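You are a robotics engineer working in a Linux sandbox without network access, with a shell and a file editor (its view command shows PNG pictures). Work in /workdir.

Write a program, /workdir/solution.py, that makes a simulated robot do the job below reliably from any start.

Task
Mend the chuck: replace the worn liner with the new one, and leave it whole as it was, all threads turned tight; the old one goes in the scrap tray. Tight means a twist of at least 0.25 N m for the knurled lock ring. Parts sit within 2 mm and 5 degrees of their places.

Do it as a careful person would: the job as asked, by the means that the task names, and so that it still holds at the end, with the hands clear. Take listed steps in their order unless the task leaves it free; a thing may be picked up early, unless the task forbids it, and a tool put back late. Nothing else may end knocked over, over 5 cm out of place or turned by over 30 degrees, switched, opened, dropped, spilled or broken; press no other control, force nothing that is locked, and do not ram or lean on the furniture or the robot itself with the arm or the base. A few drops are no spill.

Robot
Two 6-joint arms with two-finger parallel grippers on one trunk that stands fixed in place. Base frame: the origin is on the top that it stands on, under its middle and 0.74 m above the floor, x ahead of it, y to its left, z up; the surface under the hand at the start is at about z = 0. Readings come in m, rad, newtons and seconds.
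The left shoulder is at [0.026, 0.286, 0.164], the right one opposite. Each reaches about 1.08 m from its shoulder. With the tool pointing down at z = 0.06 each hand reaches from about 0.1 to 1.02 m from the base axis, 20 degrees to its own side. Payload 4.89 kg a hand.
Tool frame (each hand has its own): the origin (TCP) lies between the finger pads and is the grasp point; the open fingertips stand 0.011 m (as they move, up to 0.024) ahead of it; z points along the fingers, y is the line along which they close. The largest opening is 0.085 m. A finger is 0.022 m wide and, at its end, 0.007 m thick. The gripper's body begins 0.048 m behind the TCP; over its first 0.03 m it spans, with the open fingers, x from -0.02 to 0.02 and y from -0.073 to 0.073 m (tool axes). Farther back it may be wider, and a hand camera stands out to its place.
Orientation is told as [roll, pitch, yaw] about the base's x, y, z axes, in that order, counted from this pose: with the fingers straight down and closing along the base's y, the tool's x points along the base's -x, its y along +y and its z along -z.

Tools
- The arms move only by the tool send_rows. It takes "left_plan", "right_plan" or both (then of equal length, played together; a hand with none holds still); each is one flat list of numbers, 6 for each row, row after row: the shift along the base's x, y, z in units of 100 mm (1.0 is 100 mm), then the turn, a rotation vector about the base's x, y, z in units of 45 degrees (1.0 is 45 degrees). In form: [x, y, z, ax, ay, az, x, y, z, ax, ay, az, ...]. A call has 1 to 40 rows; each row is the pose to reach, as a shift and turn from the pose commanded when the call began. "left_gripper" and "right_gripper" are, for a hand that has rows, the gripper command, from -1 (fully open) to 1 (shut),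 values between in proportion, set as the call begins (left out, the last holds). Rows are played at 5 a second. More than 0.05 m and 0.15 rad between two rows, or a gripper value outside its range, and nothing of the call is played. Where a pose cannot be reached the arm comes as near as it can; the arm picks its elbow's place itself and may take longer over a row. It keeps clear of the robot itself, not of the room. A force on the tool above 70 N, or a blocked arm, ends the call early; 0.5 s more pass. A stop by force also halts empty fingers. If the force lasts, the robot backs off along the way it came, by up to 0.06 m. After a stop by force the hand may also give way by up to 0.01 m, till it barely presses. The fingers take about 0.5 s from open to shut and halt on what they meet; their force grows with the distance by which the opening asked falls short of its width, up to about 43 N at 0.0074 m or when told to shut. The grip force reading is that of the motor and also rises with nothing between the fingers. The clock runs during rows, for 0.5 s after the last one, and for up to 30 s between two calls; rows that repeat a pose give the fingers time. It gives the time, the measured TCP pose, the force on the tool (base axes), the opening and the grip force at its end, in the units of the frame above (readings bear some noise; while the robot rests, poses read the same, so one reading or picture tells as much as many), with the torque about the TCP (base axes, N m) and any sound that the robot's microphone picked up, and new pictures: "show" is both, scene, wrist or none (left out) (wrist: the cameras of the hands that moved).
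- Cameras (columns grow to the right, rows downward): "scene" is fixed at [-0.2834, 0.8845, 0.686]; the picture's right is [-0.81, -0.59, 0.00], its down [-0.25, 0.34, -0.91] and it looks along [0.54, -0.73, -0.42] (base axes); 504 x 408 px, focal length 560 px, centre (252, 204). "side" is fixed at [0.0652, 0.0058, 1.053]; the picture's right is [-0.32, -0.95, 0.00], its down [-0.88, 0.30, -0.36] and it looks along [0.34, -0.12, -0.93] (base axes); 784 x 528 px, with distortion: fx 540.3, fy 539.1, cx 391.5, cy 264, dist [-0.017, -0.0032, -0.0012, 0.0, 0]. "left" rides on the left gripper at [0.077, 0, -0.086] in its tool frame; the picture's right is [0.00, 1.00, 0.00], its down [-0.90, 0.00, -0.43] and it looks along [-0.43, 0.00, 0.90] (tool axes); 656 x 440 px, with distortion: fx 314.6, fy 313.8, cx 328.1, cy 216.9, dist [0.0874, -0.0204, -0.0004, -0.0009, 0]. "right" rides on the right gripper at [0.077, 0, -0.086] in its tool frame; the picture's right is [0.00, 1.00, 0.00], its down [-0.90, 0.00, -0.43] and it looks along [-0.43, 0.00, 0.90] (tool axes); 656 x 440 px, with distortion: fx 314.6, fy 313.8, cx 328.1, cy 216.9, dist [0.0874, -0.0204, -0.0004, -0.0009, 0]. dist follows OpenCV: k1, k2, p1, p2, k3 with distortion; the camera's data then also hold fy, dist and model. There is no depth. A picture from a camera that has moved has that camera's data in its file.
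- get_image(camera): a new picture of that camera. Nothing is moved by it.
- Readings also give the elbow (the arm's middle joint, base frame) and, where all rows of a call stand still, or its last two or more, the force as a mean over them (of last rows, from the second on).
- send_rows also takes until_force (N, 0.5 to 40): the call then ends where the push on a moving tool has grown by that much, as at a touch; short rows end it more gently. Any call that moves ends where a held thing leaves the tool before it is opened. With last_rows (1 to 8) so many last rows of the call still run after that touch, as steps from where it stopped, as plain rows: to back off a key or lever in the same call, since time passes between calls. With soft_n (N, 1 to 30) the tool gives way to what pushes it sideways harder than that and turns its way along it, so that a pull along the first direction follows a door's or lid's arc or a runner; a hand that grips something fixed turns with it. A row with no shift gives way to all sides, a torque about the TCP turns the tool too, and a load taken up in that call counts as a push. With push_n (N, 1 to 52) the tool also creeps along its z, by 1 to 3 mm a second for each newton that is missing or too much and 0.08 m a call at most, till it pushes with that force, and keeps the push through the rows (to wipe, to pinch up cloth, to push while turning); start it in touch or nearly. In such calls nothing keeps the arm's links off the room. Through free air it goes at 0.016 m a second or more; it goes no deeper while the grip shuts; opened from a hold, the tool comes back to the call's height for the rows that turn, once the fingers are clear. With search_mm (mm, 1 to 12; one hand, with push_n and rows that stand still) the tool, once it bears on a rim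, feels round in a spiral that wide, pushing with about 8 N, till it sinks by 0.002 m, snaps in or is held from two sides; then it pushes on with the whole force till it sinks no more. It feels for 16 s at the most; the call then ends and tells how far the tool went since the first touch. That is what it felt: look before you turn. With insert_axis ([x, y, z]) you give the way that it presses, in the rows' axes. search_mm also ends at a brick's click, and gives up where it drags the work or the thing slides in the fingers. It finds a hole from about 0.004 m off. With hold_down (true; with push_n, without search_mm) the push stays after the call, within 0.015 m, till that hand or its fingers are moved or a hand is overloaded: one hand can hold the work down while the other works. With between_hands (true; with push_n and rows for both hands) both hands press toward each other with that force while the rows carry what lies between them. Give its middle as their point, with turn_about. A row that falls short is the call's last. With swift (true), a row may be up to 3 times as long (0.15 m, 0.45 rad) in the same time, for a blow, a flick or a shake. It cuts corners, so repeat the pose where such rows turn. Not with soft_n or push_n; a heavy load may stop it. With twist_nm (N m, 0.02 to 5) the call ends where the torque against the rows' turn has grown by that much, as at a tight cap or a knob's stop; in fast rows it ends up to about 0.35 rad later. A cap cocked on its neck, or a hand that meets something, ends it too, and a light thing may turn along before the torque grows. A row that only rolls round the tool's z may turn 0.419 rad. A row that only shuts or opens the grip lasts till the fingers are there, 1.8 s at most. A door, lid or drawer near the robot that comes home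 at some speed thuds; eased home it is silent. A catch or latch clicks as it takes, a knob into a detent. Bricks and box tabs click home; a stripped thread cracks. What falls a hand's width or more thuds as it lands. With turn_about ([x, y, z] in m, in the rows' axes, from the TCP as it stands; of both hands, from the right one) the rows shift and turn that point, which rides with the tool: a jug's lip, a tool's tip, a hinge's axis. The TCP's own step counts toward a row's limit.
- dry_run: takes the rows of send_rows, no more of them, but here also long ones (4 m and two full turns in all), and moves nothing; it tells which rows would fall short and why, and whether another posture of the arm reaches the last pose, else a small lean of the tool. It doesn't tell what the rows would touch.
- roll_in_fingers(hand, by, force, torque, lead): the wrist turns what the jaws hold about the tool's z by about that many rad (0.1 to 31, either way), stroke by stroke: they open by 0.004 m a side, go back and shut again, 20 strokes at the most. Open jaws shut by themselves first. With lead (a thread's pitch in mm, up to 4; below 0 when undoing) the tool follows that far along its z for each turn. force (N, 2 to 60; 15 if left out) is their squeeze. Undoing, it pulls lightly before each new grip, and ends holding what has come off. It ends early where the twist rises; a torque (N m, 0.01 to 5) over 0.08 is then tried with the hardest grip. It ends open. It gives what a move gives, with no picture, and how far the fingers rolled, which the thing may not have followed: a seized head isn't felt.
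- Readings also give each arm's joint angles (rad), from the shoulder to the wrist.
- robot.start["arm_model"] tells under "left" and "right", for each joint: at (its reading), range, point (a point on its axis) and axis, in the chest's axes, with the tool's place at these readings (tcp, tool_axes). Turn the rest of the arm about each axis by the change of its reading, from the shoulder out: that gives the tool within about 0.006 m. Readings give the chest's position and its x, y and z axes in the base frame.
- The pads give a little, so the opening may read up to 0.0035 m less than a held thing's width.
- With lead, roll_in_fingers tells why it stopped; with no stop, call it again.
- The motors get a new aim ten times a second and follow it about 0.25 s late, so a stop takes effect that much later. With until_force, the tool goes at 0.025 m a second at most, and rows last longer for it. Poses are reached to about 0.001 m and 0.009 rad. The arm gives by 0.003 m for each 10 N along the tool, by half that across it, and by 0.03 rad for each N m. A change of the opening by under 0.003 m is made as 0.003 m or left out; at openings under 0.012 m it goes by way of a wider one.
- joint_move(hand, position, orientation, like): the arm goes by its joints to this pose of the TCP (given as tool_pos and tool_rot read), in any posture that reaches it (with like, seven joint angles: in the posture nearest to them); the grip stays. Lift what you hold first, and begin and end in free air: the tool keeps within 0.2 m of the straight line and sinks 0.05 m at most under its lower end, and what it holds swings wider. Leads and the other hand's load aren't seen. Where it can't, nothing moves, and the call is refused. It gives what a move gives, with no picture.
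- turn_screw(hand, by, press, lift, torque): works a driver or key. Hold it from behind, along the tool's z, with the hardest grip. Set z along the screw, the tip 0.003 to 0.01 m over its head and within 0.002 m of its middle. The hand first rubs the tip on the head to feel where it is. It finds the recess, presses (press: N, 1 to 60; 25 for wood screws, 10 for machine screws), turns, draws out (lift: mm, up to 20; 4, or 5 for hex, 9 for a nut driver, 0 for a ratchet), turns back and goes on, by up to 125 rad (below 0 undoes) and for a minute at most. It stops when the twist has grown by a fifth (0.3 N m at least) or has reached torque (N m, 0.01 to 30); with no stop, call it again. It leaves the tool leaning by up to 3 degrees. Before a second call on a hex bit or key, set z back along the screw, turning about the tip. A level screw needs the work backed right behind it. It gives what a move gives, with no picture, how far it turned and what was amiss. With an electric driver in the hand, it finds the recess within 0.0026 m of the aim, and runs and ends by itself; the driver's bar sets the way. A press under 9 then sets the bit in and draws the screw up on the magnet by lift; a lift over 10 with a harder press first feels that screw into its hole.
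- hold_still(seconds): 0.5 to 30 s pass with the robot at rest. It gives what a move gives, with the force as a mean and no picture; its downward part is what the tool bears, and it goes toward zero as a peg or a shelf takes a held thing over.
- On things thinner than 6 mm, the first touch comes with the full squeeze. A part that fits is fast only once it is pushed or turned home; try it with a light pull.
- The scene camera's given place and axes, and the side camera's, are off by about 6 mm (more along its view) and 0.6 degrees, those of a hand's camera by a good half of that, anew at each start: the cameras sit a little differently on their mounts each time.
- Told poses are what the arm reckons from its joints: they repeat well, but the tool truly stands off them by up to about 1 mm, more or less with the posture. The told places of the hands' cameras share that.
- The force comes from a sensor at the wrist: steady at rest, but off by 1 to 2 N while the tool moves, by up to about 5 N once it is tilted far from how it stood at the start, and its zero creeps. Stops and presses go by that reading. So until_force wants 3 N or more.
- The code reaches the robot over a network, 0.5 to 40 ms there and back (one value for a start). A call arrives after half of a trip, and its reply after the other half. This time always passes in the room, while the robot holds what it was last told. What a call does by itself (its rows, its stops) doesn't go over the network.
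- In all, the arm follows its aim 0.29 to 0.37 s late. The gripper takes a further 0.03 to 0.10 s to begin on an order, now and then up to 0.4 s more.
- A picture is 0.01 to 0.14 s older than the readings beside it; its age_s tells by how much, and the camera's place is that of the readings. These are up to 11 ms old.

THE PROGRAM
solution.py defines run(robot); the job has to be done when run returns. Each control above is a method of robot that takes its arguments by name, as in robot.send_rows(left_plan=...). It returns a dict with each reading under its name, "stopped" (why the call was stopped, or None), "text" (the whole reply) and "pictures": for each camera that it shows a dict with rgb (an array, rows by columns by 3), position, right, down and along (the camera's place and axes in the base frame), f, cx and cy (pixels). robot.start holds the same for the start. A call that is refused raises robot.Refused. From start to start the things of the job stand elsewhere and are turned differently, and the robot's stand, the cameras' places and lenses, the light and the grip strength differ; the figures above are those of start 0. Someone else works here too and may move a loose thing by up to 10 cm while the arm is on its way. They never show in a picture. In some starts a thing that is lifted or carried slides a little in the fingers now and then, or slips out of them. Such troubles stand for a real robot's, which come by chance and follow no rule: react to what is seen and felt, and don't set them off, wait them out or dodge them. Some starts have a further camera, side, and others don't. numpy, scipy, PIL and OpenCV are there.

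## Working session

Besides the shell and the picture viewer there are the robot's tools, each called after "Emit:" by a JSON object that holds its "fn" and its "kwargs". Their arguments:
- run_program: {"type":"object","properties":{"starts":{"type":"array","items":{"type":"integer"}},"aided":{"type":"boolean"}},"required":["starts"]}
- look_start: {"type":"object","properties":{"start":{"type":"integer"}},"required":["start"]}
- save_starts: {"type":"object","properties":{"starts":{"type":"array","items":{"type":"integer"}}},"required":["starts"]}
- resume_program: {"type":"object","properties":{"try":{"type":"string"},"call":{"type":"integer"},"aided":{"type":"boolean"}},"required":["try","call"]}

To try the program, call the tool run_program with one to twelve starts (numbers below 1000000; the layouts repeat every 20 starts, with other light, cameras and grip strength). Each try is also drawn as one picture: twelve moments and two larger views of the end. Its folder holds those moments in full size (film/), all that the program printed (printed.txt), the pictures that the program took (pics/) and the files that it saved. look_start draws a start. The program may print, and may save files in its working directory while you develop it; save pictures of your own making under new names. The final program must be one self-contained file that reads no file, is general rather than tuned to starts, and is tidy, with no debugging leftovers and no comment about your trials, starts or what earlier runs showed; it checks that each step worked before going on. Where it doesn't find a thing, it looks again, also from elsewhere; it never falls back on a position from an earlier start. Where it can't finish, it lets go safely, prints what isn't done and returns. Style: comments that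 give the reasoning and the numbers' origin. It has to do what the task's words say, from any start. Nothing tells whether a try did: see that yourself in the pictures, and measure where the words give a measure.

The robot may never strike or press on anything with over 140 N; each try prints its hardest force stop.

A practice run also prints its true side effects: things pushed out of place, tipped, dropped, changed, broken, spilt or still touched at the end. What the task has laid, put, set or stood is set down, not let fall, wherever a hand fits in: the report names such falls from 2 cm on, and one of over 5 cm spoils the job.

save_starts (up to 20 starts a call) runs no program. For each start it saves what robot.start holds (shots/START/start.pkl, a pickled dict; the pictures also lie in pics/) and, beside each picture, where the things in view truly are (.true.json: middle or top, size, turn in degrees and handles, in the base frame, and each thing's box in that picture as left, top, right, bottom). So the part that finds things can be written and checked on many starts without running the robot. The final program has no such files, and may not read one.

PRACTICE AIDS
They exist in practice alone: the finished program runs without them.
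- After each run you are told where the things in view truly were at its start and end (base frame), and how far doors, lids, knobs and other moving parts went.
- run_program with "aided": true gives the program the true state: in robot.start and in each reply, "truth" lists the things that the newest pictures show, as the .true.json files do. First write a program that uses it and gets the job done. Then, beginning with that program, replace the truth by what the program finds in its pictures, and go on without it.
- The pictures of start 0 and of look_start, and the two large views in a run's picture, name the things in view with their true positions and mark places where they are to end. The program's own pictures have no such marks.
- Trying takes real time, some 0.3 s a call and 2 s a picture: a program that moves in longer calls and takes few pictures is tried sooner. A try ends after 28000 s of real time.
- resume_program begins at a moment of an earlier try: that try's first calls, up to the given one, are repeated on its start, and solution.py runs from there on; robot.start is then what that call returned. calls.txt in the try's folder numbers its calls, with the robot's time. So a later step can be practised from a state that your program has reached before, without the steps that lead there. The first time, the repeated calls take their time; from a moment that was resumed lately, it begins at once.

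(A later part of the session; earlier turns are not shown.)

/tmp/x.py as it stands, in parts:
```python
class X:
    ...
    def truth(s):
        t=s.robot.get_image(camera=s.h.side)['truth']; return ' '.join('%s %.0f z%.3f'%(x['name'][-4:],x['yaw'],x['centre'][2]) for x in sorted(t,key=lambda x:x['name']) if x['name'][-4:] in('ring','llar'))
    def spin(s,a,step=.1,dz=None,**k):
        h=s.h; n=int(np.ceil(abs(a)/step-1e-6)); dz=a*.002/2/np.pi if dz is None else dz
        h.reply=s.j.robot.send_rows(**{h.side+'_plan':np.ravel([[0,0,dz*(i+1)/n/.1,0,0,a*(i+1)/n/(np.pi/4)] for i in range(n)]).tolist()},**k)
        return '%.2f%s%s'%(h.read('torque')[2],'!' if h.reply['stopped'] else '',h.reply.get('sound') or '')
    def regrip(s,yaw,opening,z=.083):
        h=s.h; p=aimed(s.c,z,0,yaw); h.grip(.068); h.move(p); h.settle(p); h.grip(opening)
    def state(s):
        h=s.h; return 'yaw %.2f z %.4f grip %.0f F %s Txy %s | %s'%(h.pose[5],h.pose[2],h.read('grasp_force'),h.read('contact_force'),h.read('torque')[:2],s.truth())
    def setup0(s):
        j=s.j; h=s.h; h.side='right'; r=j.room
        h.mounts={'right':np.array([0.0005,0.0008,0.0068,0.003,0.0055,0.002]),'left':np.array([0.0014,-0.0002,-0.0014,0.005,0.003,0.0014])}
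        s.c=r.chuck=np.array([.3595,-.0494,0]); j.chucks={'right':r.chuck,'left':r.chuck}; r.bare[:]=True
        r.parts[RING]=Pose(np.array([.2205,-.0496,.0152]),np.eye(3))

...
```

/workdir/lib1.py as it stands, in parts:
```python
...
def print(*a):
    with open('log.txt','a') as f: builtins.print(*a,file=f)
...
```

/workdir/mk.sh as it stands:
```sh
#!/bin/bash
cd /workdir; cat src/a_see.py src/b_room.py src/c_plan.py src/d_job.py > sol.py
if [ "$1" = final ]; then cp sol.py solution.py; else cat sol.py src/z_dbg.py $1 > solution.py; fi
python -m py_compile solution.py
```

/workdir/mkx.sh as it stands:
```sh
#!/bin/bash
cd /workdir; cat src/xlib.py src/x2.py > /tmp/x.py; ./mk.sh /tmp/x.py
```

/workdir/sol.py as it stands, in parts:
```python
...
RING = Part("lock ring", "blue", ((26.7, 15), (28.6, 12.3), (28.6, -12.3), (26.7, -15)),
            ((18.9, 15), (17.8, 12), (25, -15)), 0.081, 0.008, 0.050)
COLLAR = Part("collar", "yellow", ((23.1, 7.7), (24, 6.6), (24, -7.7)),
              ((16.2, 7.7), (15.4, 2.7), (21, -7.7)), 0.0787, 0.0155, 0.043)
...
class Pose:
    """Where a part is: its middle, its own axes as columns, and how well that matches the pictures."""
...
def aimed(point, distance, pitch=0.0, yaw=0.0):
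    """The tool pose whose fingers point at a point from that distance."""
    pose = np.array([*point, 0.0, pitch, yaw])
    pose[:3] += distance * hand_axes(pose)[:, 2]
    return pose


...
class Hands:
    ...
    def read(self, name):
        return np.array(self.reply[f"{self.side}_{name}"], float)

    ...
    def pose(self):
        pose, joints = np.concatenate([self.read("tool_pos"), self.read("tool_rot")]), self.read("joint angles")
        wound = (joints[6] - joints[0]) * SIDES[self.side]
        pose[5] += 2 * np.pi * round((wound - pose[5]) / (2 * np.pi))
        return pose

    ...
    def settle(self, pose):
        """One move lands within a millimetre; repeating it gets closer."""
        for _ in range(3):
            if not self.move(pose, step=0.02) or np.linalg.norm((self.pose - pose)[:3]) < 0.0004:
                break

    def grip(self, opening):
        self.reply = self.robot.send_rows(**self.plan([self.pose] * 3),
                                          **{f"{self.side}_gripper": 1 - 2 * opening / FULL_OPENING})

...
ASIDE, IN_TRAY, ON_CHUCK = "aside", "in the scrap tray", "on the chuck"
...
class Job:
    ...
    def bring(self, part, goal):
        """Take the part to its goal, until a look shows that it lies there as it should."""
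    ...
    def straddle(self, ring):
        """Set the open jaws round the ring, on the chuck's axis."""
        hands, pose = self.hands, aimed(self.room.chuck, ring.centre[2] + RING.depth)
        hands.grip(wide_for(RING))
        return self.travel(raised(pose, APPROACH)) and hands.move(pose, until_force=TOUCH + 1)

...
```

```bash
cd /workdir; cut -c1-230 runs/033_start0/log.txt | sed -n 10,50p
```

```text
 311.8 #7    < inspect Pose([ 0.2207 -0.049   0.0144] tilt 0.3 m 0.90) 
 311.8 #7  < locate Pose([ 0.2207 -0.049   0.0144] tilt 0.3 m 0.90) 
 311.8 #7  > pick lock ring Pose([ 0.2207 -0.049   0.0144] tilt 0.3 m 0.90)
 314.5 #8    > choose
 314.5 #9    < choose [ 0.2207 -0.049   0.0224  0.      0.      0.    ] 
 316.4 #10    > still_there lock ring Pose([ 0.2207 -0.049   0.0144] tilt 0.3 m 0.90)
 316.4 #11      fit [shot3] lock ring Pose([ 0.2204 -0.0495  0.0152] tilt 0.2 m 0.88) line 0.88 cover 0.94 ERR [-0.6  0.5  0.2] true tilt 0
 316.4 #11    < still_there True 
 319.2 #12    move right [ 0.2207 -0.049   0.0224  0.      0.      0.    ] -> [ 0.2207 -0.0492  0.0224  0.002   0.002   0.    ] F [-0.7 -1.  -0.4] True  
 319.2 #12    > still_there lock ring Pose([ 0.2207 -0.049   0.0144] tilt 0.3 m 0.90)
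 319.2 #13      fit [shot4] lock ring Pose([ 0.2202 -0.0494  0.0144] tilt 0.2 m 0.74) line 0.74 cover 0.96 ERR [-0.8  0.6 -0.6] true tilt 0
 319.2 #13    < still_there True 
 320.8 #14    > lift lock ring Pose([ 0.2207 -0.049   0.0144] tilt 0.3 m 0.90)
 322.9 #15      move right [ 0.2207 -0.0493  0.0524  0.002   0.002   0.    ] -> [ 0.2206 -0.0493  0.0521  0.002   0.002   0.    ] F [-0.3 -1.  -1.2] False stopped in row 2 (right hand): the held thing left the tool; the commanded 
 322.9 #15      > check_hold
 325.5 #17      < check_hold False hold [-0.     0.    -0.008] lean -0.002
 325.5 #17    < lift False 
 328.1 #19  < pick None 
 328.1 #19  > deliver on the chuck
 328.1 #19  < deliver None 
 328.1 #19  > locate lock ring
 328.1 #19    > inspect lock ring [ 0.2206 -0.0493  0.015 ]
 328.1 #19      > go_above [ 0.2206 -0.0493  0.015 ]
 328.1 #19        > choose
 328.1 #20        < choose [ 0.2206 -0.0493  0.125   0.      0.      0.    ] 
 329.6 #21      < go_above True 
 329.6 #22      > choose
 329.6 #23      < choose [ 0.2207  0.0211  0.1246 -0.005  -0.004   0.    ] 
 331.4 #25      fit [shot5,shot6] lock ring Pose([ 0.2208 -0.0488  0.0142] tilt 0.7 m 0.86) line 0.86 cover 0.93 ERR [-0.2  0.2 -0.8] true tilt 0
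 331.4 #25    < inspect Pose([ 0.2208 -0.0488  0.0142] tilt 0.7 m 0.86) 
 331.4 #25  < locate Pose([ 0.2208 -0.0488  0.0142] tilt 0.7 m 0.86) 
 331.4 #25  > straddle Pose([ 0.2208 -0.0488  0.0142] tilt 0.7 m 0.86)
 338.1 #28    move right [ 0.3595 -0.0494  0.0222  0.      0.      0.    ] -> [ 0.3598 -0.0495  0.0441 -0.005   0.004   0.    ] F [-0.2 -0.5  1. ] False stopped in row 2 (right hand): the force on the tool changed by as much as wa
 338.1 #28  < straddle False 
 338.1 #29  rolled 0.0 2 [0.359, -0.0498, 0.0496] [-0.011, 0.009, -0.049] None
```

```bash
cd /workdir; cat > src/x2.py <<'E'

def run(robot):
    x=X(robot); h=x.h; j=x.j; x.setup0()
    d=j.deliver
    def deliver(goal):
        global YAWS
        YAWS=np.array([-1.2,.8,1.2]); d(goal); YAWS=np.arange(-7, 8) * 0.4
    j.deliver=deliver
    j.bring(RING,ON_CHUCK); print('placed',x.state())
    j.straddle(j.room.parts[RING])
    h.reply=o=j.robot.roll_in_fingers(hand=h.side,by=16,force=40,torque=.5,lead=2); print(o['fingers rolled'],o['stopped'],x.state())
    x.regrip(2.9,.052,.0835)
    for i in range(14):
        T=[x.spin(-.1,.034) for _ in range(4)]
        print('fwd',' '.join(T),x.state())
        if max(float(t.strip('!')) for t in T)>.55: break
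    h.grip(.07)
E
./mkx.sh
```

```text
(no output)
```

Emit:
{"fn": "resume_program", "kwargs": {"try": "012_start0", "call": 142, "aided": true}}

```text
start 0: the program ran to its end; ended at 469 s after 85 calls; force stops 0; side effects: none; picture: runs/034_start0/film.png
truly, at the start (base frame, m): new liner middle [0.352, 0.097, 0.012], turned -57.0 degrees; brass collar middle [0.36, -0.05, 0.079], turned -90.0 degrees; knurled lock ring middle [0.36, -0.05, 0.075], turned -90.0 degrees; worn liner middle [0.36, -0.05, 0.07], turned -90.0 degrees; scrap tray top [0.263, -0.264, 0.004], turned -73.0 degrees; leaflet middle [0.586, 0.064, 0.133], turned -90.0 degrees; lotion bottle middle [0.67, -0.52, 0.072], turned -110.0 degrees; lotion bottle middle [0.71, -0.595, 0.072], turned -96.0 degrees; lotion bottle middle [0.64, -0.65, 0.072], turned -82.0 degrees
truly, at the end (base frame, m): new liner middle [0.352, 0.097, 0.012], turned -57.0 degrees; brass collar middle [0.395, -0.205, 0.008], turned -90.0 degrees; knurled lock ring middle [0.36, -0.05, 0.075], turned -39.0 degrees; worn liner middle [0.261, -0.264, 0.016], turned -90.0 degrees; scrap tray top [0.263, -0.264, 0.004], turned -73.0 degrees; leaflet middle [0.586, 0.064, 0.133], turned -90.0 degrees; scrap tray middle [0.263, -0.264, 0.018], turned -73.0 degrees
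placed yaw 0.00 z 0.1907 grip 0 F [-1.1 -1.  -0.7] Txy [ 0.1  -0.18] | llar -90 z0.008 ring -37 z0.081
16.005 None yaw -0.29 z 0.0859 grip 0 F [-1.1 -0.2 -0.8] Txy [-0.01 -0.17] | llar -90 z0.008 ring 125 z0.076
fwd 0.04 0.03 0.04 0.04 yaw 2.50 z 0.0837 grip 21 F [ 1.  -4.   2.2] Txy [0.06 0.  ] | llar -90 z0.008 ring 102 z0.076
fwd 0.04 0.04 0.03 0.04 yaw 2.10 z 0.0836 grip 20 F [-0.9 -0.9  0. ] Txy [ 0.1  -0.14] | llar -90 z0.008 ring 79 z0.076
fwd 0.04 0.04 0.03 0.03 yaw 1.70 z 0.0835 grip 21 F [ 0.2 -1.3 -0.3] Txy [0.04 0.03] | llar -90 z0.008 ring 56 z0.076
fwd 0.03 0.04 0.04 0.04 yaw 1.30 z 0.0834 grip 20 F [ 4.6 -1.7 -0.9] Txy [ 0.03 -0.07] | llar -90 z0.008 ring 33 z0.076
fwd 0.04 0.05 0.05 0.04 yaw 0.90 z 0.0832 grip 20 F [ 4.4 -1.6 -0.8] Txy [ 0.   -0.13] | llar -90 z0.008 ring 9 z0.076
fwd 0.03 0.03 0.04 0.08 yaw 0.50 z 0.0831 grip 20 F [ 1.4 -4.  -1. ] Txy [ 0.07 -0.23] | llar -90 z0.008 ring -14 z0.076
fwd 0.18 0.23 0.31 0.34 yaw 0.11 z 0.0828 grip 20 F [ 2.  -4.4 -0.3] Txy [ 0.07 -0.15] | llar -90 z0.008 ring -36 z0.075
fwd 0.63 0.63 0.46 0.28 yaw -0.29 z 0.0830 grip 23 F [ 0.3 -0.4  0.3] Txy [-0.05 -0.13] | llar -90 z0.008 ring -39 z0.075
```

```bash
cd /workdir; cat > src/x2.py <<'E'

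def run(robot):
    x=X(robot); h=x.h
    for i,(step,op) in enumerate([(.4,.052),(.4,.052),(.4,.052),(.2,.052),(.2,.052),(.4,.0535),(.4,.0535),(.4,.049),(.4,.049),(.1,.052),(.1,.052)]):
        x.regrip(1.4+.1*(i%5),op); a=x.truth()
        T=x.spin(-2.8,step,dz=-.0006); print('step',step,op,'|',a,'->',T,x.state())
        x.regrip(-.5,.049); T=x.spin(1.6,.4); 
    h.grip(.07)
E
./mkx.sh
```

```text
(no output)
```

Emit:
{"fn": "resume_program", "kwargs": {"try": "012_start0", "call": 43, "aided": true}}

```text
start 0: the program ran to its end; ended at 318 s after 166 calls; force stops 0; side effects: none; picture: runs/035_start0/film.png
truly, at the start (base frame, m): new liner middle [0.352, 0.097, 0.012], turned -57.0 degrees; brass collar middle [0.36, -0.05, 0.079], turned -90.0 degrees; knurled lock ring middle [0.36, -0.05, 0.075], turned -90.0 degrees; worn liner middle [0.36, -0.05, 0.07], turned -90.0 degrees; scrap tray top [0.263, -0.264, 0.004], turned -73.0 degrees; leaflet middle [0.586, 0.064, 0.133], turned -90.0 degrees; lotion bottle middle [0.67, -0.52, 0.072], turned -110.0 degrees; lotion bottle middle [0.71, -0.595, 0.072], turned -96.0 degrees; lotion bottle middle [0.64, -0.65, 0.072], turned -82.0 degrees
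truly, at the end (base frame, m): new liner middle [0.352, 0.097, 0.012], turned -57.0 degrees; brass collar middle [0.36, -0.05, 0.078], turned -92.0 degrees; knurled lock ring middle [0.36, -0.05, 0.075], turned -107.0 degrees; worn liner middle [0.36, -0.05, 0.07], turned -91.0 degrees; scrap tray top [0.263, -0.264, 0.004], turned -73.0 degrees; leaflet middle [0.586, 0.064, 0.133], turned -90.0 degrees; scrap tray middle [0.263, -0.264, 0.018], turned -73.0 degrees; lotion bottle middle [0.67, -0.52, 0.072], turned -110.0 degrees; lotion bottle middle [0.64, -0.65, 0.072], turned -82.0 degrees
step 0.4 0.052 | llar -90 z0.079 ring -90 z0.075 -> 0.63 yaw -1.39 z 0.0818 grip 21 F [0.8 0.  1.2] Txy [ 0.09 -0.01] | llar -91 z0.078 ring -151 z0.075
step 0.4 0.052 | llar -91 z0.079 ring -59 z0.076 -> 0.52 yaw -1.28 z 0.0825 grip 26 F [0.2 0.7 0. ] Txy [0.   0.09] | llar -92 z0.078 ring 164 z0.075
step 0.4 0.052 | llar -91 z0.079 ring -104 z0.075 -> 0.65 yaw -1.18 z 0.0820 grip 25 F [ 0.3 -2.1  0.2] Txy [0.03 0.02] | llar -92 z0.078 ring 163 z0.075
step 0.2 0.052 | llar -91 z0.079 ring -104 z0.075 -> 0.51 yaw -1.08 z 0.0820 grip 20 F [2.7 3.1 0.7] Txy [ 0.08 -0.06] | llar -92 z0.078 ring 163 z0.075
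step 0.2 0.052 | llar -91 z0.079 ring -104 z0.075 -> 0.54 yaw -0.98 z 0.0822 grip 21 F [ 0.5 -0.2  0.7] Txy [0.04 0.05] | llar -93 z0.078 ring -157 z0.075
step 0.4 0.0535 | llar -93 z0.079 ring -72 z0.076 -> 0.35 yaw -1.38 z 0.0819 grip 21 F [-0.2  0.9  0.4] Txy [ 0.1  -0.16] | llar -93 z0.078 ring 161 z0.075
step 0.4 0.0535 | llar -93 z0.079 ring -107 z0.075 -> 0.29 yaw -1.29 z 0.0824 grip 18 F [ 0.6 -0.5  0. ] Txy [-0.01  0.31] | llar -93 z0.078 ring 161 z0.075
step 0.4 0.049 | llar -92 z0.079 ring -106 z0.075 -> 0.89 yaw -1.18 z 0.0829 grip 41 F [ 1.7 -2.  -0.3] Txy [0.15 0.21] | llar -93 z0.078 ring 161 z0.075
step 0.4 0.049 | llar -92 z0.078 ring -107 z0.075 -> 0.06 yaw -1.10 z 0.0825 grip 33 F [-1.3  0.8  0.1] Txy [ 0.26 -0.34] | llar -92 z0.078 ring 161 z0.075
step 0.1 0.052 | llar -92 z0.078 ring -106 z0.075 -> 0.26 yaw -0.99 z 0.0826 grip 24 F [ 0.5 -0.6 -0.1] Txy [-0.01 -0.05] | llar -92 z0.078 ring 161 z0.075
step 0.1 0.052 | llar -92 z0.078 ring -107 z0.075 -> 0.48 yaw -1.38 z 0.0828 grip 25 F [-0.9 -0.6  0. ] Txy [ 0.06 -0.02] | llar -92 z0.078 ring 161 z0.075
```

```bash
cd /workdir; cat >> src/xlib.py <<'E'
    def rows(s,angles,**k):
        h=s.h
        h.reply=s.j.robot.send_rows(**{h.side+'_plan':np.ravel([[0,0,0,0,0,a/(np.pi/4)] for a in angles]).tolist()},**k)
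        return '%.2f%s%s'%(h.read('torque')[2],'!' if h.reply['stopped'] else '',h.reply.get('sound') or '')
E
cat > src/x2.py <<'E'

def run(robot):
    x=X(robot); h=x.h; print(x.truth())
    for i in range(10):
        x.regrip(.3+.1*(i%5),.049)
        T=x.spin(.1),x.spin(.1); a=x.truth()
        print(T,a,'->',x.rows([-.41,-.82,-1.23]),x.state())
    h.grip(.07)
E
./mkx.sh
```

```text
(no output)
```

Emit:
{"fn": "resume_program", "kwargs": {"try": "019_start0", "call": 62, "aided": true}}

```text
start 0: the program ran to its end; ended at 318 s after 105 calls; force stops 0; side effects: none; picture: runs/036_start0/film.png
truly, at the start (base frame, m): new liner middle [0.352, 0.097, 0.012], turned -57.0 degrees; brass collar middle [0.36, -0.05, 0.079], turned -90.0 degrees; knurled lock ring middle [0.36, -0.05, 0.075], turned -90.0 degrees; worn liner middle [0.36, -0.05, 0.07], turned -90.0 degrees; scrap tray top [0.263, -0.264, 0.004], turned -73.0 degrees; leaflet middle [0.586, 0.064, 0.133], turned -90.0 degrees; lotion bottle middle [0.67, -0.52, 0.072], turned -110.0 degrees; lotion bottle middle [0.71, -0.595, 0.072], turned -96.0 degrees; lotion bottle middle [0.64, -0.65, 0.072], turned -82.0 degrees
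truly, at the end (base frame, m): new liner middle [0.352, 0.097, 0.012], turned -57.0 degrees; brass collar middle [0.36, -0.051, 0.078], turned -85.0 degrees; knurled lock ring middle [0.36, -0.05, 0.075], turned -151.0 degrees; worn liner middle [0.36, -0.05, 0.07], turned -86.0 degrees; scrap tray top [0.263, -0.264, 0.004], turned -73.0 degrees; leaflet middle [0.586, 0.064, 0.133], turned -90.0 degrees; scrap tray middle [0.263, -0.264, 0.018], turned -73.0 degrees; lotion bottle middle [0.67, -0.52, 0.072], turned -110.0 degrees; lotion bottle middle [0.64, -0.65, 0.072], turned -82.0 degrees
llar -87 z0.078 ring -151 z0.075
('-0.03', '-0.03') llar -87 z0.078 ring -139 z0.075 -> 0.14 yaw -0.72 z 0.0830 grip 35 F [0.7 2.4 1. ] Txy [-0.19  0.09] | llar -87 z0.078 ring -151 z0.075
('-0.11', '-0.06') llar -87 z0.078 ring -140 z0.075 -> 0.52 yaw -0.62 z 0.0833 grip 41 F [-1.6 -3.5  0.9] Txy [ 0.01 -0.01] | llar -87 z0.078 ring -151 z0.075
('-0.06', '-0.07') llar -86 z0.078 ring -140 z0.075 -> 0.72 yaw -0.51 z 0.0828 grip 36 F [-0.1 -1.2  0.3] Txy [ 0.05 -0.03] | llar -86 z0.078 ring -151 z0.075
('-0.03', '-0.05') llar -86 z0.078 ring -140 z0.075 -> 0.76 yaw -0.40 z 0.0833 grip 36 F [-0.9  0.4  0.7] Txy [ 0.31 -0.2 ] | llar -86 z0.078 ring -151 z0.075
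('-0.04', '-0.05') llar -87 z0.078 ring -140 z0.075 -> 0.80 yaw -0.31 z 0.0837 grip 33 F [ 1.8 -5.5 -0.5] Txy [-0.25  0.01] | llar -86 z0.078 ring -151 z0.075
('-0.11', '-0.06') llar -86 z0.078 ring -139 z0.075 -> 0.12 yaw -0.73 z 0.0836 grip 35 F [0.9 1.2 2. ] Txy [ 0.21 -0.1 ] | llar -86 z0.078 ring -151 z0.075
('-0.10', '-0.06') llar -86 z0.078 ring -139 z0.075 -> 0.23 yaw -0.62 z 0.0831 grip 38 F [-0.2  0.1 -0.3] Txy [ 0.3  -0.19] | llar -86 z0.078 ring -151 z0.075
('-0.06', '-0.09') llar -86 z0.078 ring -140 z0.075 -> 0.75 yaw -0.50 z 0.0828 grip 36 F [-0.4 -2.   0.3] Txy [ 0.06 -0.02] | llar -86 z0.078 ring -151 z0.075
('-0.04', '-0.05') llar -86 z0.078 ring -140 z0.075 -> 0.92 yaw -0.40 z 0.0825 grip 36 F [-0.2  0.3  0.6] Txy [-0.18  0.06] | llar -86 z0.078 ring -151 z0.075
('-0.80', '-0.06') llar -85 z0.078 ring -144 z0.075 -> 0.84 yaw -0.31 z 0.0839 grip 33 F [ 2.3 -4.3  0. ] Txy [-0.39  0.14] | llar -85 z0.078 ring -151 z0.075
```

Emit:
{"fn": "resume_program", "kwargs": {"try": "022_start0", "call": 325, "aided": true}}

```text
start 0: the program ran to its end; ended at 721 s after 106 calls; force stops 0; side effects: none; picture: runs/037_start0/film.png
truly, at the start (base frame, m): new liner middle [0.352, 0.097, 0.012], turned -57.0 degrees; brass collar middle [0.36, -0.05, 0.079], turned -90.0 degrees; knurled lock ring middle [0.36, -0.05, 0.075], turned -90.0 degrees; worn liner middle [0.36, -0.05, 0.07], turned -90.0 degrees; scrap tray top [0.263, -0.264, 0.004], turned -73.0 degrees; leaflet middle [0.586, 0.064, 0.133], turned -90.0 degrees; lotion bottle middle [0.67, -0.52, 0.072], turned -110.0 degrees; lotion bottle middle [0.71, -0.595, 0.072], turned -96.0 degrees; lotion bottle middle [0.64, -0.65, 0.072], turned -82.0 degrees
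truly, at the end (base frame, m): new liner middle [0.36, -0.05, 0.07], turned -55.0 degrees; brass collar middle [0.36, -0.05, 0.078], turned -87.0 degrees; knurled lock ring middle [0.36, -0.05, 0.075], turned 157.0 degrees; worn liner middle [0.261, -0.264, 0.016], turned -90.0 degrees; scrap tray top [0.263, -0.264, 0.004], turned -73.0 degrees; leaflet middle [0.586, 0.064, 0.133], turned -90.0 degrees; scrap tray middle [0.263, -0.264, 0.018], turned -73.0 degrees
llar -89 z0.078 ring 145 z0.075
('-0.87', '-0.68') llar -89 z0.078 ring 146 z0.075 -> 0.28 yaw -0.72 z 0.0826 grip 37 F [ 0.2  2.3 -0.4] Txy [ 0.14 -0.38] | llar -89 z0.078 ring 146 z0.075
('-0.69', '-0.41') llar -88 z0.078 ring 146 z0.075 -> 0.35 yaw -0.62 z 0.0830 grip 39 F [-5.  -0.7  3.9] Txy [ 0.11 -0.26] | llar -89 z0.078 ring 146 z0.075
('-0.37', '-0.30') llar -88 z0.078 ring 146 z0.075 -> 0.58 yaw -0.51 z 0.0829 grip 38 F [-0.6 -0.4 -0.7] Txy [ 0.54 -0.45] | llar -89 z0.078 ring 146 z0.075
('-0.43', '-1.21') llar -88 z0.078 ring 146 z0.075 -> 0.22 yaw -0.42 z 0.0830 grip 34 F [-2.7 -3.   1. ] Txy [ 0.51 -0.37] | llar -88 z0.078 ring 141 z0.075
('-1.05', '-0.82') llar -87 z0.078 ring 141 z0.075 -> -0.10 yaw -0.33 z 0.0834 grip 35 F [-2.4 -1.4  2. ] Txy [-0.17 -0.09] | llar -87 z0.078 ring 141 z0.075
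('-0.06', '-0.07') llar -87 z0.078 ring 153 z0.075 -> 0.11 yaw -0.73 z 0.0830 grip 36 F [-3.4 -4.5  2.2] Txy [ 0.08 -0.2 ] | llar -88 z0.078 ring 148 z0.075
('-0.75', '-0.52') llar -87 z0.078 ring 149 z0.075 -> 0.32 yaw -0.63 z 0.0833 grip 39 F [-0.9 -3.   0.9] Txy [ 0.32 -0.36] | llar -87 z0.078 ring 149 z0.075
('-0.51', '0.08') llar -87 z0.078 ring 149 z0.075 -> 0.76 yaw -0.51 z 0.0825 grip 39 F [-0.1  0.6 -0.5] Txy [-0.01 -0.15] | llar -87 z0.078 ring 149 z0.075
('-0.43', '-0.42') llar -86 z0.078 ring 158 z0.075 -> 0.62 yaw -0.41 z 0.0827 grip 39 F [-0.9 -4.   0.3] Txy [ 0.11 -0.19] | llar -87 z0.078 ring 157 z0.075
('-0.38', '-0.17') llar -86 z0.078 ring 157 z0.075 -> 0.23 yaw -0.32 z 0.0826 grip 37 F [-1.4 -0.8  2.2] Txy [-0.27  0.2 ] | llar -87 z0.078 ring 157 z0.075
```

```bash
cd /workdir; cat > src/x2.py <<'E'

def run(robot):
    x=X(robot); h=x.h; print(x.truth()); rng=np.random.default_rng(1); res={}
    def ring(): 
        t=[q for q in robot.get_image(camera=h.side)['truth'] if 'ring' in q['name']]; return int(t[0]['yaw'])%360
    for i in range(40):
        m='ABCDE'[i%5]
        x.regrip(-.6+rng.uniform(0,.5),.049); x.spin(rng.uniform(1.6,2.0),.41); a=ring()
        if m in 'BDE': h.grip(.062); h.settle(aimed(x.c,.083,0,h.pose[5])); h.grip(.052)
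        if m in 'DE': x.spin(-.01,dz=.003 if m=='D' else -.003)
        F=h.read('contact_force')[2]
        try: T=x.spin(-3.2,1.2,swift=True) if m=='C' else x.spin(-3.2,.41)
        except Exception as e: T=x.spin(-3.2,.44,swift=True); m='c'
        res.setdefault(m,[]).append('%d>%d(%s,%.0f)'%(a,ring(),T,F))
    for m in res: print(m,' '.join(res[m]))
    print(x.state()); h.grip(.07)
E
./mkx.sh
```

```text
(no output)
```

Emit:
{"fn": "resume_program", "kwargs": {"try": "012_start0", "call": 299, "aided": true}}

```text
start 0: the program ran to its end; ended at 1281 s after 516 calls; force stops 1, the hardest at 70 N; side effects: none; picture: runs/038_start0/film.png
truly, at the start (base frame, m): new liner middle [0.352, 0.097, 0.012], turned -57.0 degrees; brass collar middle [0.36, -0.05, 0.079], turned -90.0 degrees; knurled lock ring middle [0.36, -0.05, 0.075], turned -90.0 degrees; worn liner middle [0.36, -0.05, 0.07], turned -90.0 degrees; scrap tray top [0.263, -0.264, 0.004], turned -73.0 degrees; leaflet middle [0.586, 0.064, 0.133], turned -90.0 degrees; lotion bottle middle [0.67, -0.52, 0.072], turned -110.0 degrees; lotion bottle middle [0.71, -0.595, 0.072], turned -96.0 degrees; lotion bottle middle [0.64, -0.65, 0.072], turned -82.0 degrees
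truly, at the end (base frame, m): new liner middle [0.36, -0.05, 0.07], turned -57.0 degrees; brass collar middle [0.36, -0.05, 0.078], turned -91.0 degrees; knurled lock ring middle [0.36, -0.05, 0.074], turned 80.0 degrees; worn liner middle [0.261, -0.264, 0.016], turned -90.0 degrees; scrap tray top [0.263, -0.264, 0.004], turned -73.0 degrees; scrap tray middle [0.263, -0.264, 0.018], turned -73.0 degrees; leaflet middle [0.586, 0.064, 0.133], turned -90.0 degrees
llar -90 z0.078 ring 177 z0.075
A 290>178(0.26,1) 127>127(0.29,-1) 111>111(0.75,0) 85>83(0.16,2) 81>80(1.05,1) 80>79(0.67,-0) 80>79(0.44,1) 79>79(0.33,-0)
B 291>108(0.12,2) 237>175(0.42,0) 112>100(0.14,-0) 84>81(0.74,-1) 80>80(0.13,-1) 79>78(0.36,0) 79>79(0.78,2) 79>79(0.60,0)
c 109>109(0.38,1) 277>168(0.48,-0) 101>101(0.63,-1) 81>81(0.78,0) 80>79(0.94,2) 79>78(0.69,0) 79>78(0.95,-0) 79>79(0.38,0)
D 109>105(0.29,-6) 266>197(0.21,-9) 101>94(0.61,-5) 81>81(0.41,-1) 79>79(0.51,-6) 80>79(0.16,-7) 79>79(0.24,-10) 80>80(0.52,-7)
E 105>100(0.36,4) 295>111(0.06,7) 94>85(0.15,7) 81>81(0.08,6) 80>80(0.30,6) 79>79(0.73,8) 79>79(0.00,8) 80>80(-0.01,8)
yaw -1.45 z 0.0793 grip 21 F [ 0.6 -0.4  3.2] Txy [0.04 0.12] | llar -91 z0.078 ring 80 z0.074
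```

Emit:
{"fn": "resume_program", "kwargs": {"try": "012_start1", "call": 359, "aided": true}}

```text
start 1: the program ran to its end; ended at 1390 s after 530 calls; force stops 3, the hardest at 70 N; side effects: none; picture: runs/039_start1/film.png
truly, at the start (base frame, m): new liner middle [0.188, 0.116, 0.012], turned -166.0 degrees; brass collar middle [0.36, 0.1, 0.079], turned -90.0 degrees; knurled lock ring middle [0.36, 0.1, 0.075], turned -90.0 degrees; worn liner middle [0.36, 0.1, 0.07], turned -90.0 degrees; scrap tray top [0.233, -0.003, 0.004], turned -80.0 degrees; leaflet middle [0.602, 0.156, 0.133], turned -109.0 degrees; scrap tray middle [0.233, -0.003, 0.018], turned -80.0 degrees
truly, at the end (base frame, m): new liner middle [0.36, 0.1, 0.07], turned -168.0 degrees; brass collar middle [0.361, 0.1, 0.078], turned -101.0 degrees; knurled lock ring middle [0.36, 0.1, 0.075], turned 131.0 degrees; worn liner middle [0.233, -0.003, 0.016], turned -89.0 degrees; scrap tray top [0.233, -0.003, 0.004], turned -80.0 degrees; scrap tray middle [0.233, -0.003, 0.018], turned -80.0 degrees; leaflet middle [0.602, 0.156, 0.133], turned -109.0 degrees; lotion bottle middle [0.64, -0.5, 0.072], turned -82.0 degrees; lotion bottle middle [0.67, -0.37, 0.072], turned -110.0 degrees
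llar -102 z0.078 ring -154 z0.075
A 319>173(0.12,-1) 227>158(0.20,-1) 250>158(-0.12!,4) 236>159(0.91,2) 270>159(0.58,-1) 219>159(0.59,-1) 230>159(0.52,0) 199>78(0.32,-1)
B 248>158(0.28,-1) 245>161(0.53,3) 248>158(0.00!,1) 222>159(0.31,-1) 244>159(0.59,-1) 269>159(-0.46!,-1) 171>160(0.14!,-0) 81>80(0.19!,4)
c 259>158(0.82,-0) 263>158(0.98,-1) 266>158(0.88,-0) 261>159(0.60,0) 187>159(0.32,-1) 229>159(0.27,-1) 258>159(0.45,-1) 117>95(0.65,-1)
D 255>158(0.23,-10) 171>158(0.30,-4) 256>158(0.47,-7) 263>172(0.10,-9) 254>161(0.36,-6) 236>159(0.29,-10) 266>169(0.29,-9) 169>127(0.43,-14)
E 228>158(0.52,11) 234>158(0.35,8) 272>159(0.61,10) 265>159(0.37,8) 272>159(0.53,7) 215>159(0.12,6) 280>96(0.20,9) 237>131(0.53,7)
yaw -1.43 z 0.0784 grip 23 F [-0.1 -1.  -0.8] Txy [-0.09 -0.34] | llar -101 z0.078 ring 131 z0.075
```

```bash
cd /workdir; sed -n '295,300p' runs/012_start0/calls.txt; cat > src/x2.py <<'E'

def run(robot):
    x=X(robot); h=x.h
    x.regrip(2.0,.052,.0835); print(x.state())
    for i in range(9):
        print('fwd',' '.join(x.spin(-.04) for _ in range(8)),x.state())
    h.grip(.07)
E
./mkx.sh
```

```text
295 470.5 s send_rows
296 471.6 s send_rows
297 541.0 s roll_in_fingers
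298 542.1 s send_rows
299 568.5 s roll_in_fingers
300 569.8 s send_rows
```

Emit:
{"fn": "resume_program", "kwargs": {"try": "012_start0", "call": 297, "aided": true}}

```text
start 0: the program ran to its end; ended at 623 s after 89 calls; force stops 0; side effects: none; picture: runs/040_start0/film.png
truly, at the start (base frame, m): new liner middle [0.352, 0.097, 0.012], turned -57.0 degrees; brass collar middle [0.36, -0.05, 0.079], turned -90.0 degrees; knurled lock ring middle [0.36, -0.05, 0.075], turned -90.0 degrees; worn liner middle [0.36, -0.05, 0.07], turned -90.0 degrees; scrap tray top [0.263, -0.264, 0.004], turned -73.0 degrees; leaflet middle [0.586, 0.064, 0.133], turned -90.0 degrees; lotion bottle middle [0.67, -0.52, 0.072], turned -110.0 degrees; lotion bottle middle [0.71, -0.595, 0.072], turned -96.0 degrees; lotion bottle middle [0.64, -0.65, 0.072], turned -82.0 degrees
truly, at the end (base frame, m): new liner middle [0.36, -0.05, 0.07], turned -61.0 degrees; brass collar middle [0.36, -0.05, 0.078], turned -98.0 degrees; knurled lock ring middle [0.36, -0.05, 0.075], turned -167.0 degrees; worn liner middle [0.261, -0.264, 0.016], turned -90.0 degrees; scrap tray top [0.263, -0.264, 0.004], turned -73.0 degrees; leaflet middle [0.586, 0.064, 0.133], turned -90.0 degrees; scrap tray middle [0.263, -0.264, 0.018], turned -73.0 degrees
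yaw 2.00 z 0.0844 grip 25 F [-3.2 -2.2  3. ] Txy [ 0.1  -0.22] | llar -89 z0.079 ring -15 z0.076
fwd 0.03 0.03 0.02 0.04 0.03 0.03 0.03 0.03 yaw 1.68 z 0.0842 grip 25 F [ 4.8  2.5 -0.7] Txy [0.06 0.04] | llar -89 z0.079 ring -33 z0.076
fwd 0.03 0.02 0.03 0.03 0.03 0.02 0.04 0.01 yaw 1.36 z 0.0841 grip 24 F [ 4.7  2.  -0.7] Txy [ 0.02 -0.13] | llar -89 z0.079 ring -53 z0.076
fwd 0.03 0.02 0.02 0.02 0.04 0.02 0.02 0.04 yaw 1.03 z 0.0840 grip 24 F [ 0.7 -3.2  0.5] Txy [-0.21 -0.44] | llar -89 z0.079 ring -72 z0.076
fwd 0.03 0.02 0.04 0.03 0.03 0.00 -0.07 0.10 yaw 0.72 z 0.0838 grip 23 F [ 1.8 -3.6  0.4] Txy [-0.14 -0.16] | llar -90 z0.079 ring -91 z0.076
fwd -0.02 -0.01 0.19 -0.01 0.00 0.06 0.09 0.07 yaw 0.40 z 0.0837 grip 22 F [ 1.5 -3.1 -0.1] Txy [ 0.33 -0.15] | llar -91 z0.079 ring -110 z0.075
fwd 0.08 0.16 0.10 0.09 0.15 0.09 0.04 0.09 yaw 0.08 z 0.0836 grip 22 F [ 0.4 -4.7  0.6] Txy [ 0.19 -0.15] | llar -92 z0.079 ring -129 z0.075
fwd 0.07 0.05 0.10 0.03 0.10 0.03 0.03 0.04 yaw -0.24 z 0.0835 grip 21 F [-1.1 -1.   0.7] Txy [-0.07  0.02] | llar -93 z0.078 ring -148 z0.075
fwd 0.08 0.12 0.03 0.05 0.11 0.16 0.53 0.71 yaw -0.54 z 0.0835 grip 22 F [ 0.1 -0.7  0.2] Txy [ 0.05 -0.08] | llar -95 z0.078 ring -163 z0.075
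fwd 0.74 0.63 0.67 0.38 0.65 0.57 0.53 0.49 yaw -0.86 z 0.0841 grip 28 F [-1.1 -0.1  0.3] Txy [ 0.06 -0.22] | llar -98 z0.078 ring -167 z0.075
```

```bash
cd /workdir; cat > src/x2.py <<'E'

def run(robot):
    x=X(robot); h=x.h; j=x.j; x.setup0()
    j.room.parts[COLLAR]=Pose(np.array([.395,-.205,.008]),np.eye(3))
    j.bring(COLLAR,ON_CHUCK); print('collar',x.state(),j.room.parts[COLLAR].centre)
    j.bring(RING,ON_CHUCK); print('placed',x.state())
    j.straddle(j.room.parts[RING])
    h.reply=o=j.robot.roll_in_fingers(hand=h.side,by=16.5,force=40,torque=.5,lead=2); print(o['fingers rolled'],o['stopped'],x.state())
    x.regrip(2.9,.052,.0835)
    for i in range(13):
        T=[x.spin(-.1,.034) for _ in range(4)]
        print('fwd',' '.join(T),x.state())
        if max(float(t.strip('!')) for t in T)>.55: break
    h.grip(.07)
E
./mkx.sh
```

```text
(no output)
```

Emit:
{"fn": "resume_program", "kwargs": {"try": "012_start0", "call": 142, "aided": true}}

```text
start 0: the program ran to its end; ended at 536 s after 146 calls; force stops 0; side effects: none; picture: runs/041_start0/film.png
truly, at the start (base frame, m): new liner middle [0.352, 0.097, 0.012], turned -57.0 degrees; brass collar middle [0.36, -0.05, 0.079], turned -90.0 degrees; knurled lock ring middle [0.36, -0.05, 0.075], turned -90.0 degrees; worn liner middle [0.36, -0.05, 0.07], turned -90.0 degrees; scrap tray top [0.263, -0.264, 0.004], turned -73.0 degrees; leaflet middle [0.586, 0.064, 0.133], turned -90.0 degrees; lotion bottle middle [0.67, -0.52, 0.072], turned -110.0 degrees; lotion bottle middle [0.71, -0.595, 0.072], turned -96.0 degrees; lotion bottle middle [0.64, -0.65, 0.072], turned -82.0 degrees
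truly, at the end (base frame, m): new liner middle [0.352, 0.097, 0.012], turned -57.0 degrees; brass collar middle [0.36, -0.05, 0.078], turned -90.0 degrees; knurled lock ring middle [0.36, -0.05, 0.075], turned 123.0 degrees; worn liner middle [0.261, -0.264, 0.016], turned -90.0 degrees; scrap tray top [0.263, -0.264, 0.004], turned -73.0 degrees; leaflet middle [0.586, 0.064, 0.133], turned -90.0 degrees; scrap tray middle [0.263, -0.264, 0.018], turned -73.0 degrees
collar yaw 0.00 z 0.1875 grip 0 F [-0.6 -0.7 -0.9] Txy [ 0.07 -0.1 ] | llar -90 z0.078 ring -84 z0.015 [ 0.3601 -0.0489  0.0762]
placed yaw 0.00 z 0.1910 grip 0 F [ 0.  -1.2 -0.4] Txy [ 0.15 -0.02] | llar -90 z0.078 ring -83 z0.081
16.493 None yaw -0.78 z 0.0856 grip 0 F [-0.3 -0.3 -0.6] Txy [ 0.02 -0.06] | llar -90 z0.078 ring 55 z0.076
fwd 0.04 -0.04 0.03 0.04 yaw 2.50 z 0.0829 grip 21 F [-4.  -3.5  0.5] Txy [ 0.19 -0.1 ] | llar -90 z0.078 ring 33 z0.076
fwd 0.04 -0.02 0.04 0.04 yaw 2.10 z 0.0829 grip 20 F [-2.5 -1.6  2.9] Txy [-0.02 -0.04] | llar -90 z0.078 ring 11 z0.076
fwd 0.02 0.03 -0.03 0.04 yaw 1.70 z 0.0830 grip 19 F [ 1.2  1.3 -0.1] Txy [-0.02 -0.1 ] | llar -90 z0.078 ring -11 z0.076
fwd 0.03 0.03 0.04 0.03 yaw 1.30 z 0.0829 grip 20 F [-1.  -1.  -0.8] Txy [-0.03 -0.05] | llar -90 z0.078 ring -34 z0.076
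fwd 0.03 0.04 0.01 0.04 yaw 0.90 z 0.0828 grip 19 F [ 2.  -3.7 -1.1] Txy [ 0.08 -0.15] | llar -90 z0.078 ring -57 z0.076
fwd 0.02 0.00 0.02 0.01 yaw 0.50 z 0.0829 grip 19 F [ 2.1 -4.5 -0.3] Txy [-0.12 -0.25] | llar -90 z0.078 ring -79 z0.076
fwd 0.05 0.02 0.00 0.00 yaw 0.10 z 0.0830 grip 18 F [ 2.  -4.8 -0.4] Txy [-0.09 -0.16] | llar -90 z0.078 ring -102 z0.075
fwd 0.00 -0.03 0.04 0.04 yaw -0.30 z 0.0831 grip 18 F [ 1.7 -4.8 -0.9] Txy [ 0.1 -0.2] | llar -90 z0.078 ring -124 z0.075
fwd 0.05 0.04 0.03 0.00 yaw -0.70 z 0.0830 grip 18 F [ 2.8 -4.3  0.1] Txy [-0.01 -0.08] | llar -90 z0.078 ring -146 z0.075
fwd 0.03 0.03 0.03 0.03 yaw -1.10 z 0.0830 grip 17 F [ 0.4  0.7 -0.5] Txy [ 0.16 -0.37] | llar -90 z0.078 ring -169 z0.075
fwd 0.04 0.04 0.03 0.03 yaw -1.50 z 0.0831 grip 17 F [ 1.7  0.8 -0.7] Txy [ 0.   -0.02] | llar -90 z0.078 ring 168 z0.075
fwd 0.03 0.06 0.04 0.03 yaw -1.90 z 0.0830 grip 18 F [ 1.9 -4.   0. ] Txy [-0.02  0.01] | llar -90 z0.078 ring 146 z0.075
fwd 0.03 0.01 0.03 0.02 yaw -2.30 z 0.0831 grip 18 F [ 1.6 -3.7 -0.2] Txy [0.18 0.1 ] | llar -90 z0.078 ring 123 z0.075
```

```bash
cd /workdir; tail -3 runs/041_start0/calls.txt; cat > src/x2.py <<'E'

def run(robot):
    x=X(robot); h=x.h; j=x.j
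    x.regrip(2.9,.052,.083)
    for i in range(13):
        T=[x.spin(-.1,.034) for _ in range(4)]
        print('fwd',' '.join(T),x.state())
        if max(float(t.strip('!')) for t in T)>.55: break
    for i in range(3):
        print('back',' '.join(x.spin(.03) for _ in range(10)),x.state())
    h.grip(.07)
E
./mkx.sh
```

```text
286 533.4 s send_rows
287 533.4 s get_image
288 536.3 s send_rows
```

Emit:
{"fn": "resume_program", "kwargs": {"try": "041_start0", "call": 288, "aided": true}}

```text
start 0: the program ran to its end; ended at 577 s after 105 calls; force stops 0; side effects: none; picture: runs/042_start0/film.png
truly, at the start (base frame, m): new liner middle [0.352, 0.097, 0.012], turned -57.0 degrees; brass collar middle [0.36, -0.05, 0.079], turned -90.0 degrees; knurled lock ring middle [0.36, -0.05, 0.075], turned -90.0 degrees; worn liner middle [0.36, -0.05, 0.07], turned -90.0 degrees; scrap tray top [0.263, -0.264, 0.004], turned -73.0 degrees; leaflet middle [0.586, 0.064, 0.133], turned -90.0 degrees; lotion bottle middle [0.67, -0.52, 0.072], turned -110.0 degrees; lotion bottle middle [0.71, -0.595, 0.072], turned -96.0 degrees; lotion bottle middle [0.64, -0.65, 0.072], turned -82.0 degrees
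truly, at the end (base frame, m): new liner middle [0.352, 0.097, 0.012], turned -57.0 degrees; brass collar middle [0.396, -0.293, 0.008], turned 89.0 degrees; knurled lock ring middle [0.221, -0.05, 0.015], turned -84.0 degrees; worn liner middle [0.262, -0.252, 0.016], turned -90.0 degrees; scrap tray top [0.263, -0.248, 0.004], turned -73.0 degrees; scrap tray middle [0.263, -0.248, 0.018], turned -73.0 degrees; leaflet middle [0.586, 0.064, 0.133], turned -90.0 degrees
fwd -0.01 0.00 -0.01 -0.01 yaw 2.50 z 0.0831 grip 0 F [-0.6 -0.3 -0.9] Txy [ 0.02 -0.12] | llar 89 z0.008 ring -84 z0.015
fwd -0.01 -0.01 -0.01 0.00 yaw 2.10 z 0.0835 grip 0 F [-0.6  0.  -0.7] Txy [-0.02 -0.13] | llar 89 z0.008 ring -84 z0.015
fwd 0.00 0.00 0.00 0.00 yaw 1.70 z 0.0832 grip 0 F [-0.5 -0.3 -0.3] Txy [ 0.01 -0.09] | llar 89 z0.008 ring -84 z0.015
fwd -0.01 -0.02 -0.02 0.00 yaw 1.30 z 0.0829 grip 0 F [-0.7 -0.1 -0.6] Txy [ 0.   -0.13] | llar 89 z0.008 ring -84 z0.015
fwd 0.00 0.00 -0.01 -0.01 yaw 0.90 z 0.0832 grip 0 F [-0.3 -0.9 -0.7] Txy [ 0.1  -0.07] | llar 89 z0.008 ring -84 z0.015
fwd -0.01 -0.01 -0.01 -0.01 yaw 0.50 z 0.0829 grip 0 F [-0.5 -0.5 -0.3] Txy [ 0.05 -0.1 ] | llar 89 z0.008 ring -84 z0.015
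fwd -0.02 0.00 -0.01 0.00 yaw 0.10 z 0.0833 grip 0 F [-0.8 -0.4  0. ] Txy [ 0.03 -0.15] | llar 89 z0.008 ring -84 z0.015
fwd -0.01 -0.01 -0.02 0.00 yaw -0.30 z 0.0830 grip 0 F [-0.7 -0.6 -0.6] Txy [ 0.08 -0.13] | llar 89 z0.008 ring -84 z0.015
fwd -0.01 0.00 -0.01 0.00 yaw -0.70 z 0.0832 grip 0 F [ 0.2 -0.3 -0.7] Txy [ 0.03 -0.01] | llar 89 z0.008 ring -84 z0.015
fwd -0.01 -0.02 -0.02 0.00 yaw -1.10 z 0.0829 grip 0 F [-0.6 -0.6 -0.1] Txy [ 0.06 -0.1 ] | llar 89 z0.008 ring -84 z0.015
fwd -0.01 -0.02 -0.01 -0.01 yaw -1.50 z 0.0838 grip 0 F [-1.2 -0.8 -0.1] Txy [ 0.11 -0.18] | llar 89 z0.008 ring -84 z0.015
fwd -0.01 -0.02 -0.01 -0.03 yaw -1.90 z 0.0836 grip 0 F [-0.6 -0.3 -1. ] Txy [ 0.03 -0.12] | llar 89 z0.008 ring -84 z0.015
fwd 0.00 -0.01 -0.01 -0.01 yaw -2.30 z 0.0833 grip 0 F [-0.6 -0.8  0.2] Txy [ 0.11 -0.12] | llar 89 z0.008 ring -84 z0.015
back -0.01 0.00 -0.01 -0.02 -0.01 -0.01 -0.01 -0.02 -0.01 -0.01 yaw -2.00 z 0.0835 grip 0 F [-0.7 -0.7 -0.1] Txy [ 0.09 -0.14] | llar 89 z0.008 ring -84 z0.015
back -0.01 -0.01 -0.02 -0.02 -0.02 -0.01 -0.02 -0.02 -0.01 -0.01 yaw -1.70 z 0.0832 grip 0 F [-0.7 -0.2 -0.4] Txy [ 0.   -0.12] | llar 89 z0.008 ring -84 z0.015
back -0.01 0.00 -0.01 -0.02 -0.01 0.00 -0.01 -0.02 -0.02 -0.02 yaw -1.40 z 0.0834 grip 0 F [-1.  -0.4 -0.3] Txy [ 0.04 -0.17] | llar 89 z0.008 ring -84 z0.015
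```

```bash
cd /workdir; cat > src/x2.py <<'E'

def run(robot):
    x=X(robot); h=x.h; j=x.j; x.setup0()
    j.room.parts[COLLAR]=Pose(np.array([.395,-.205,.008]),np.eye(3))
    j.bring(COLLAR,ON_CHUCK); print('collar',x.state(),j.room.parts[COLLAR].centre)
    j.bring(RING,ON_CHUCK); print('placed',x.state())
    j.straddle(j.room.parts[RING])
    h.reply=o=j.robot.roll_in_fingers(hand=h.side,by=16.5,force=40,torque=.5,lead=2); print(o['fingers rolled'],o['stopped'],x.state())
    done=False
    for k in range(3):
        x.regrip(2.9,.052,.083)
        for i in range(13):
            T=[x.spin(-.1,.034) for _ in range(4)]
            print('fwd',' '.join(T),x.state())
            if max(float(t.strip('!')) for t in T)>.55: done=True; break
        if done: break
    for i in range(3):
        print('back',' '.join(x.spin(.03) for _ in range(10)),x.state())
    h.grip(.07)
E
./mkx.sh
```

```text
(no output)
```

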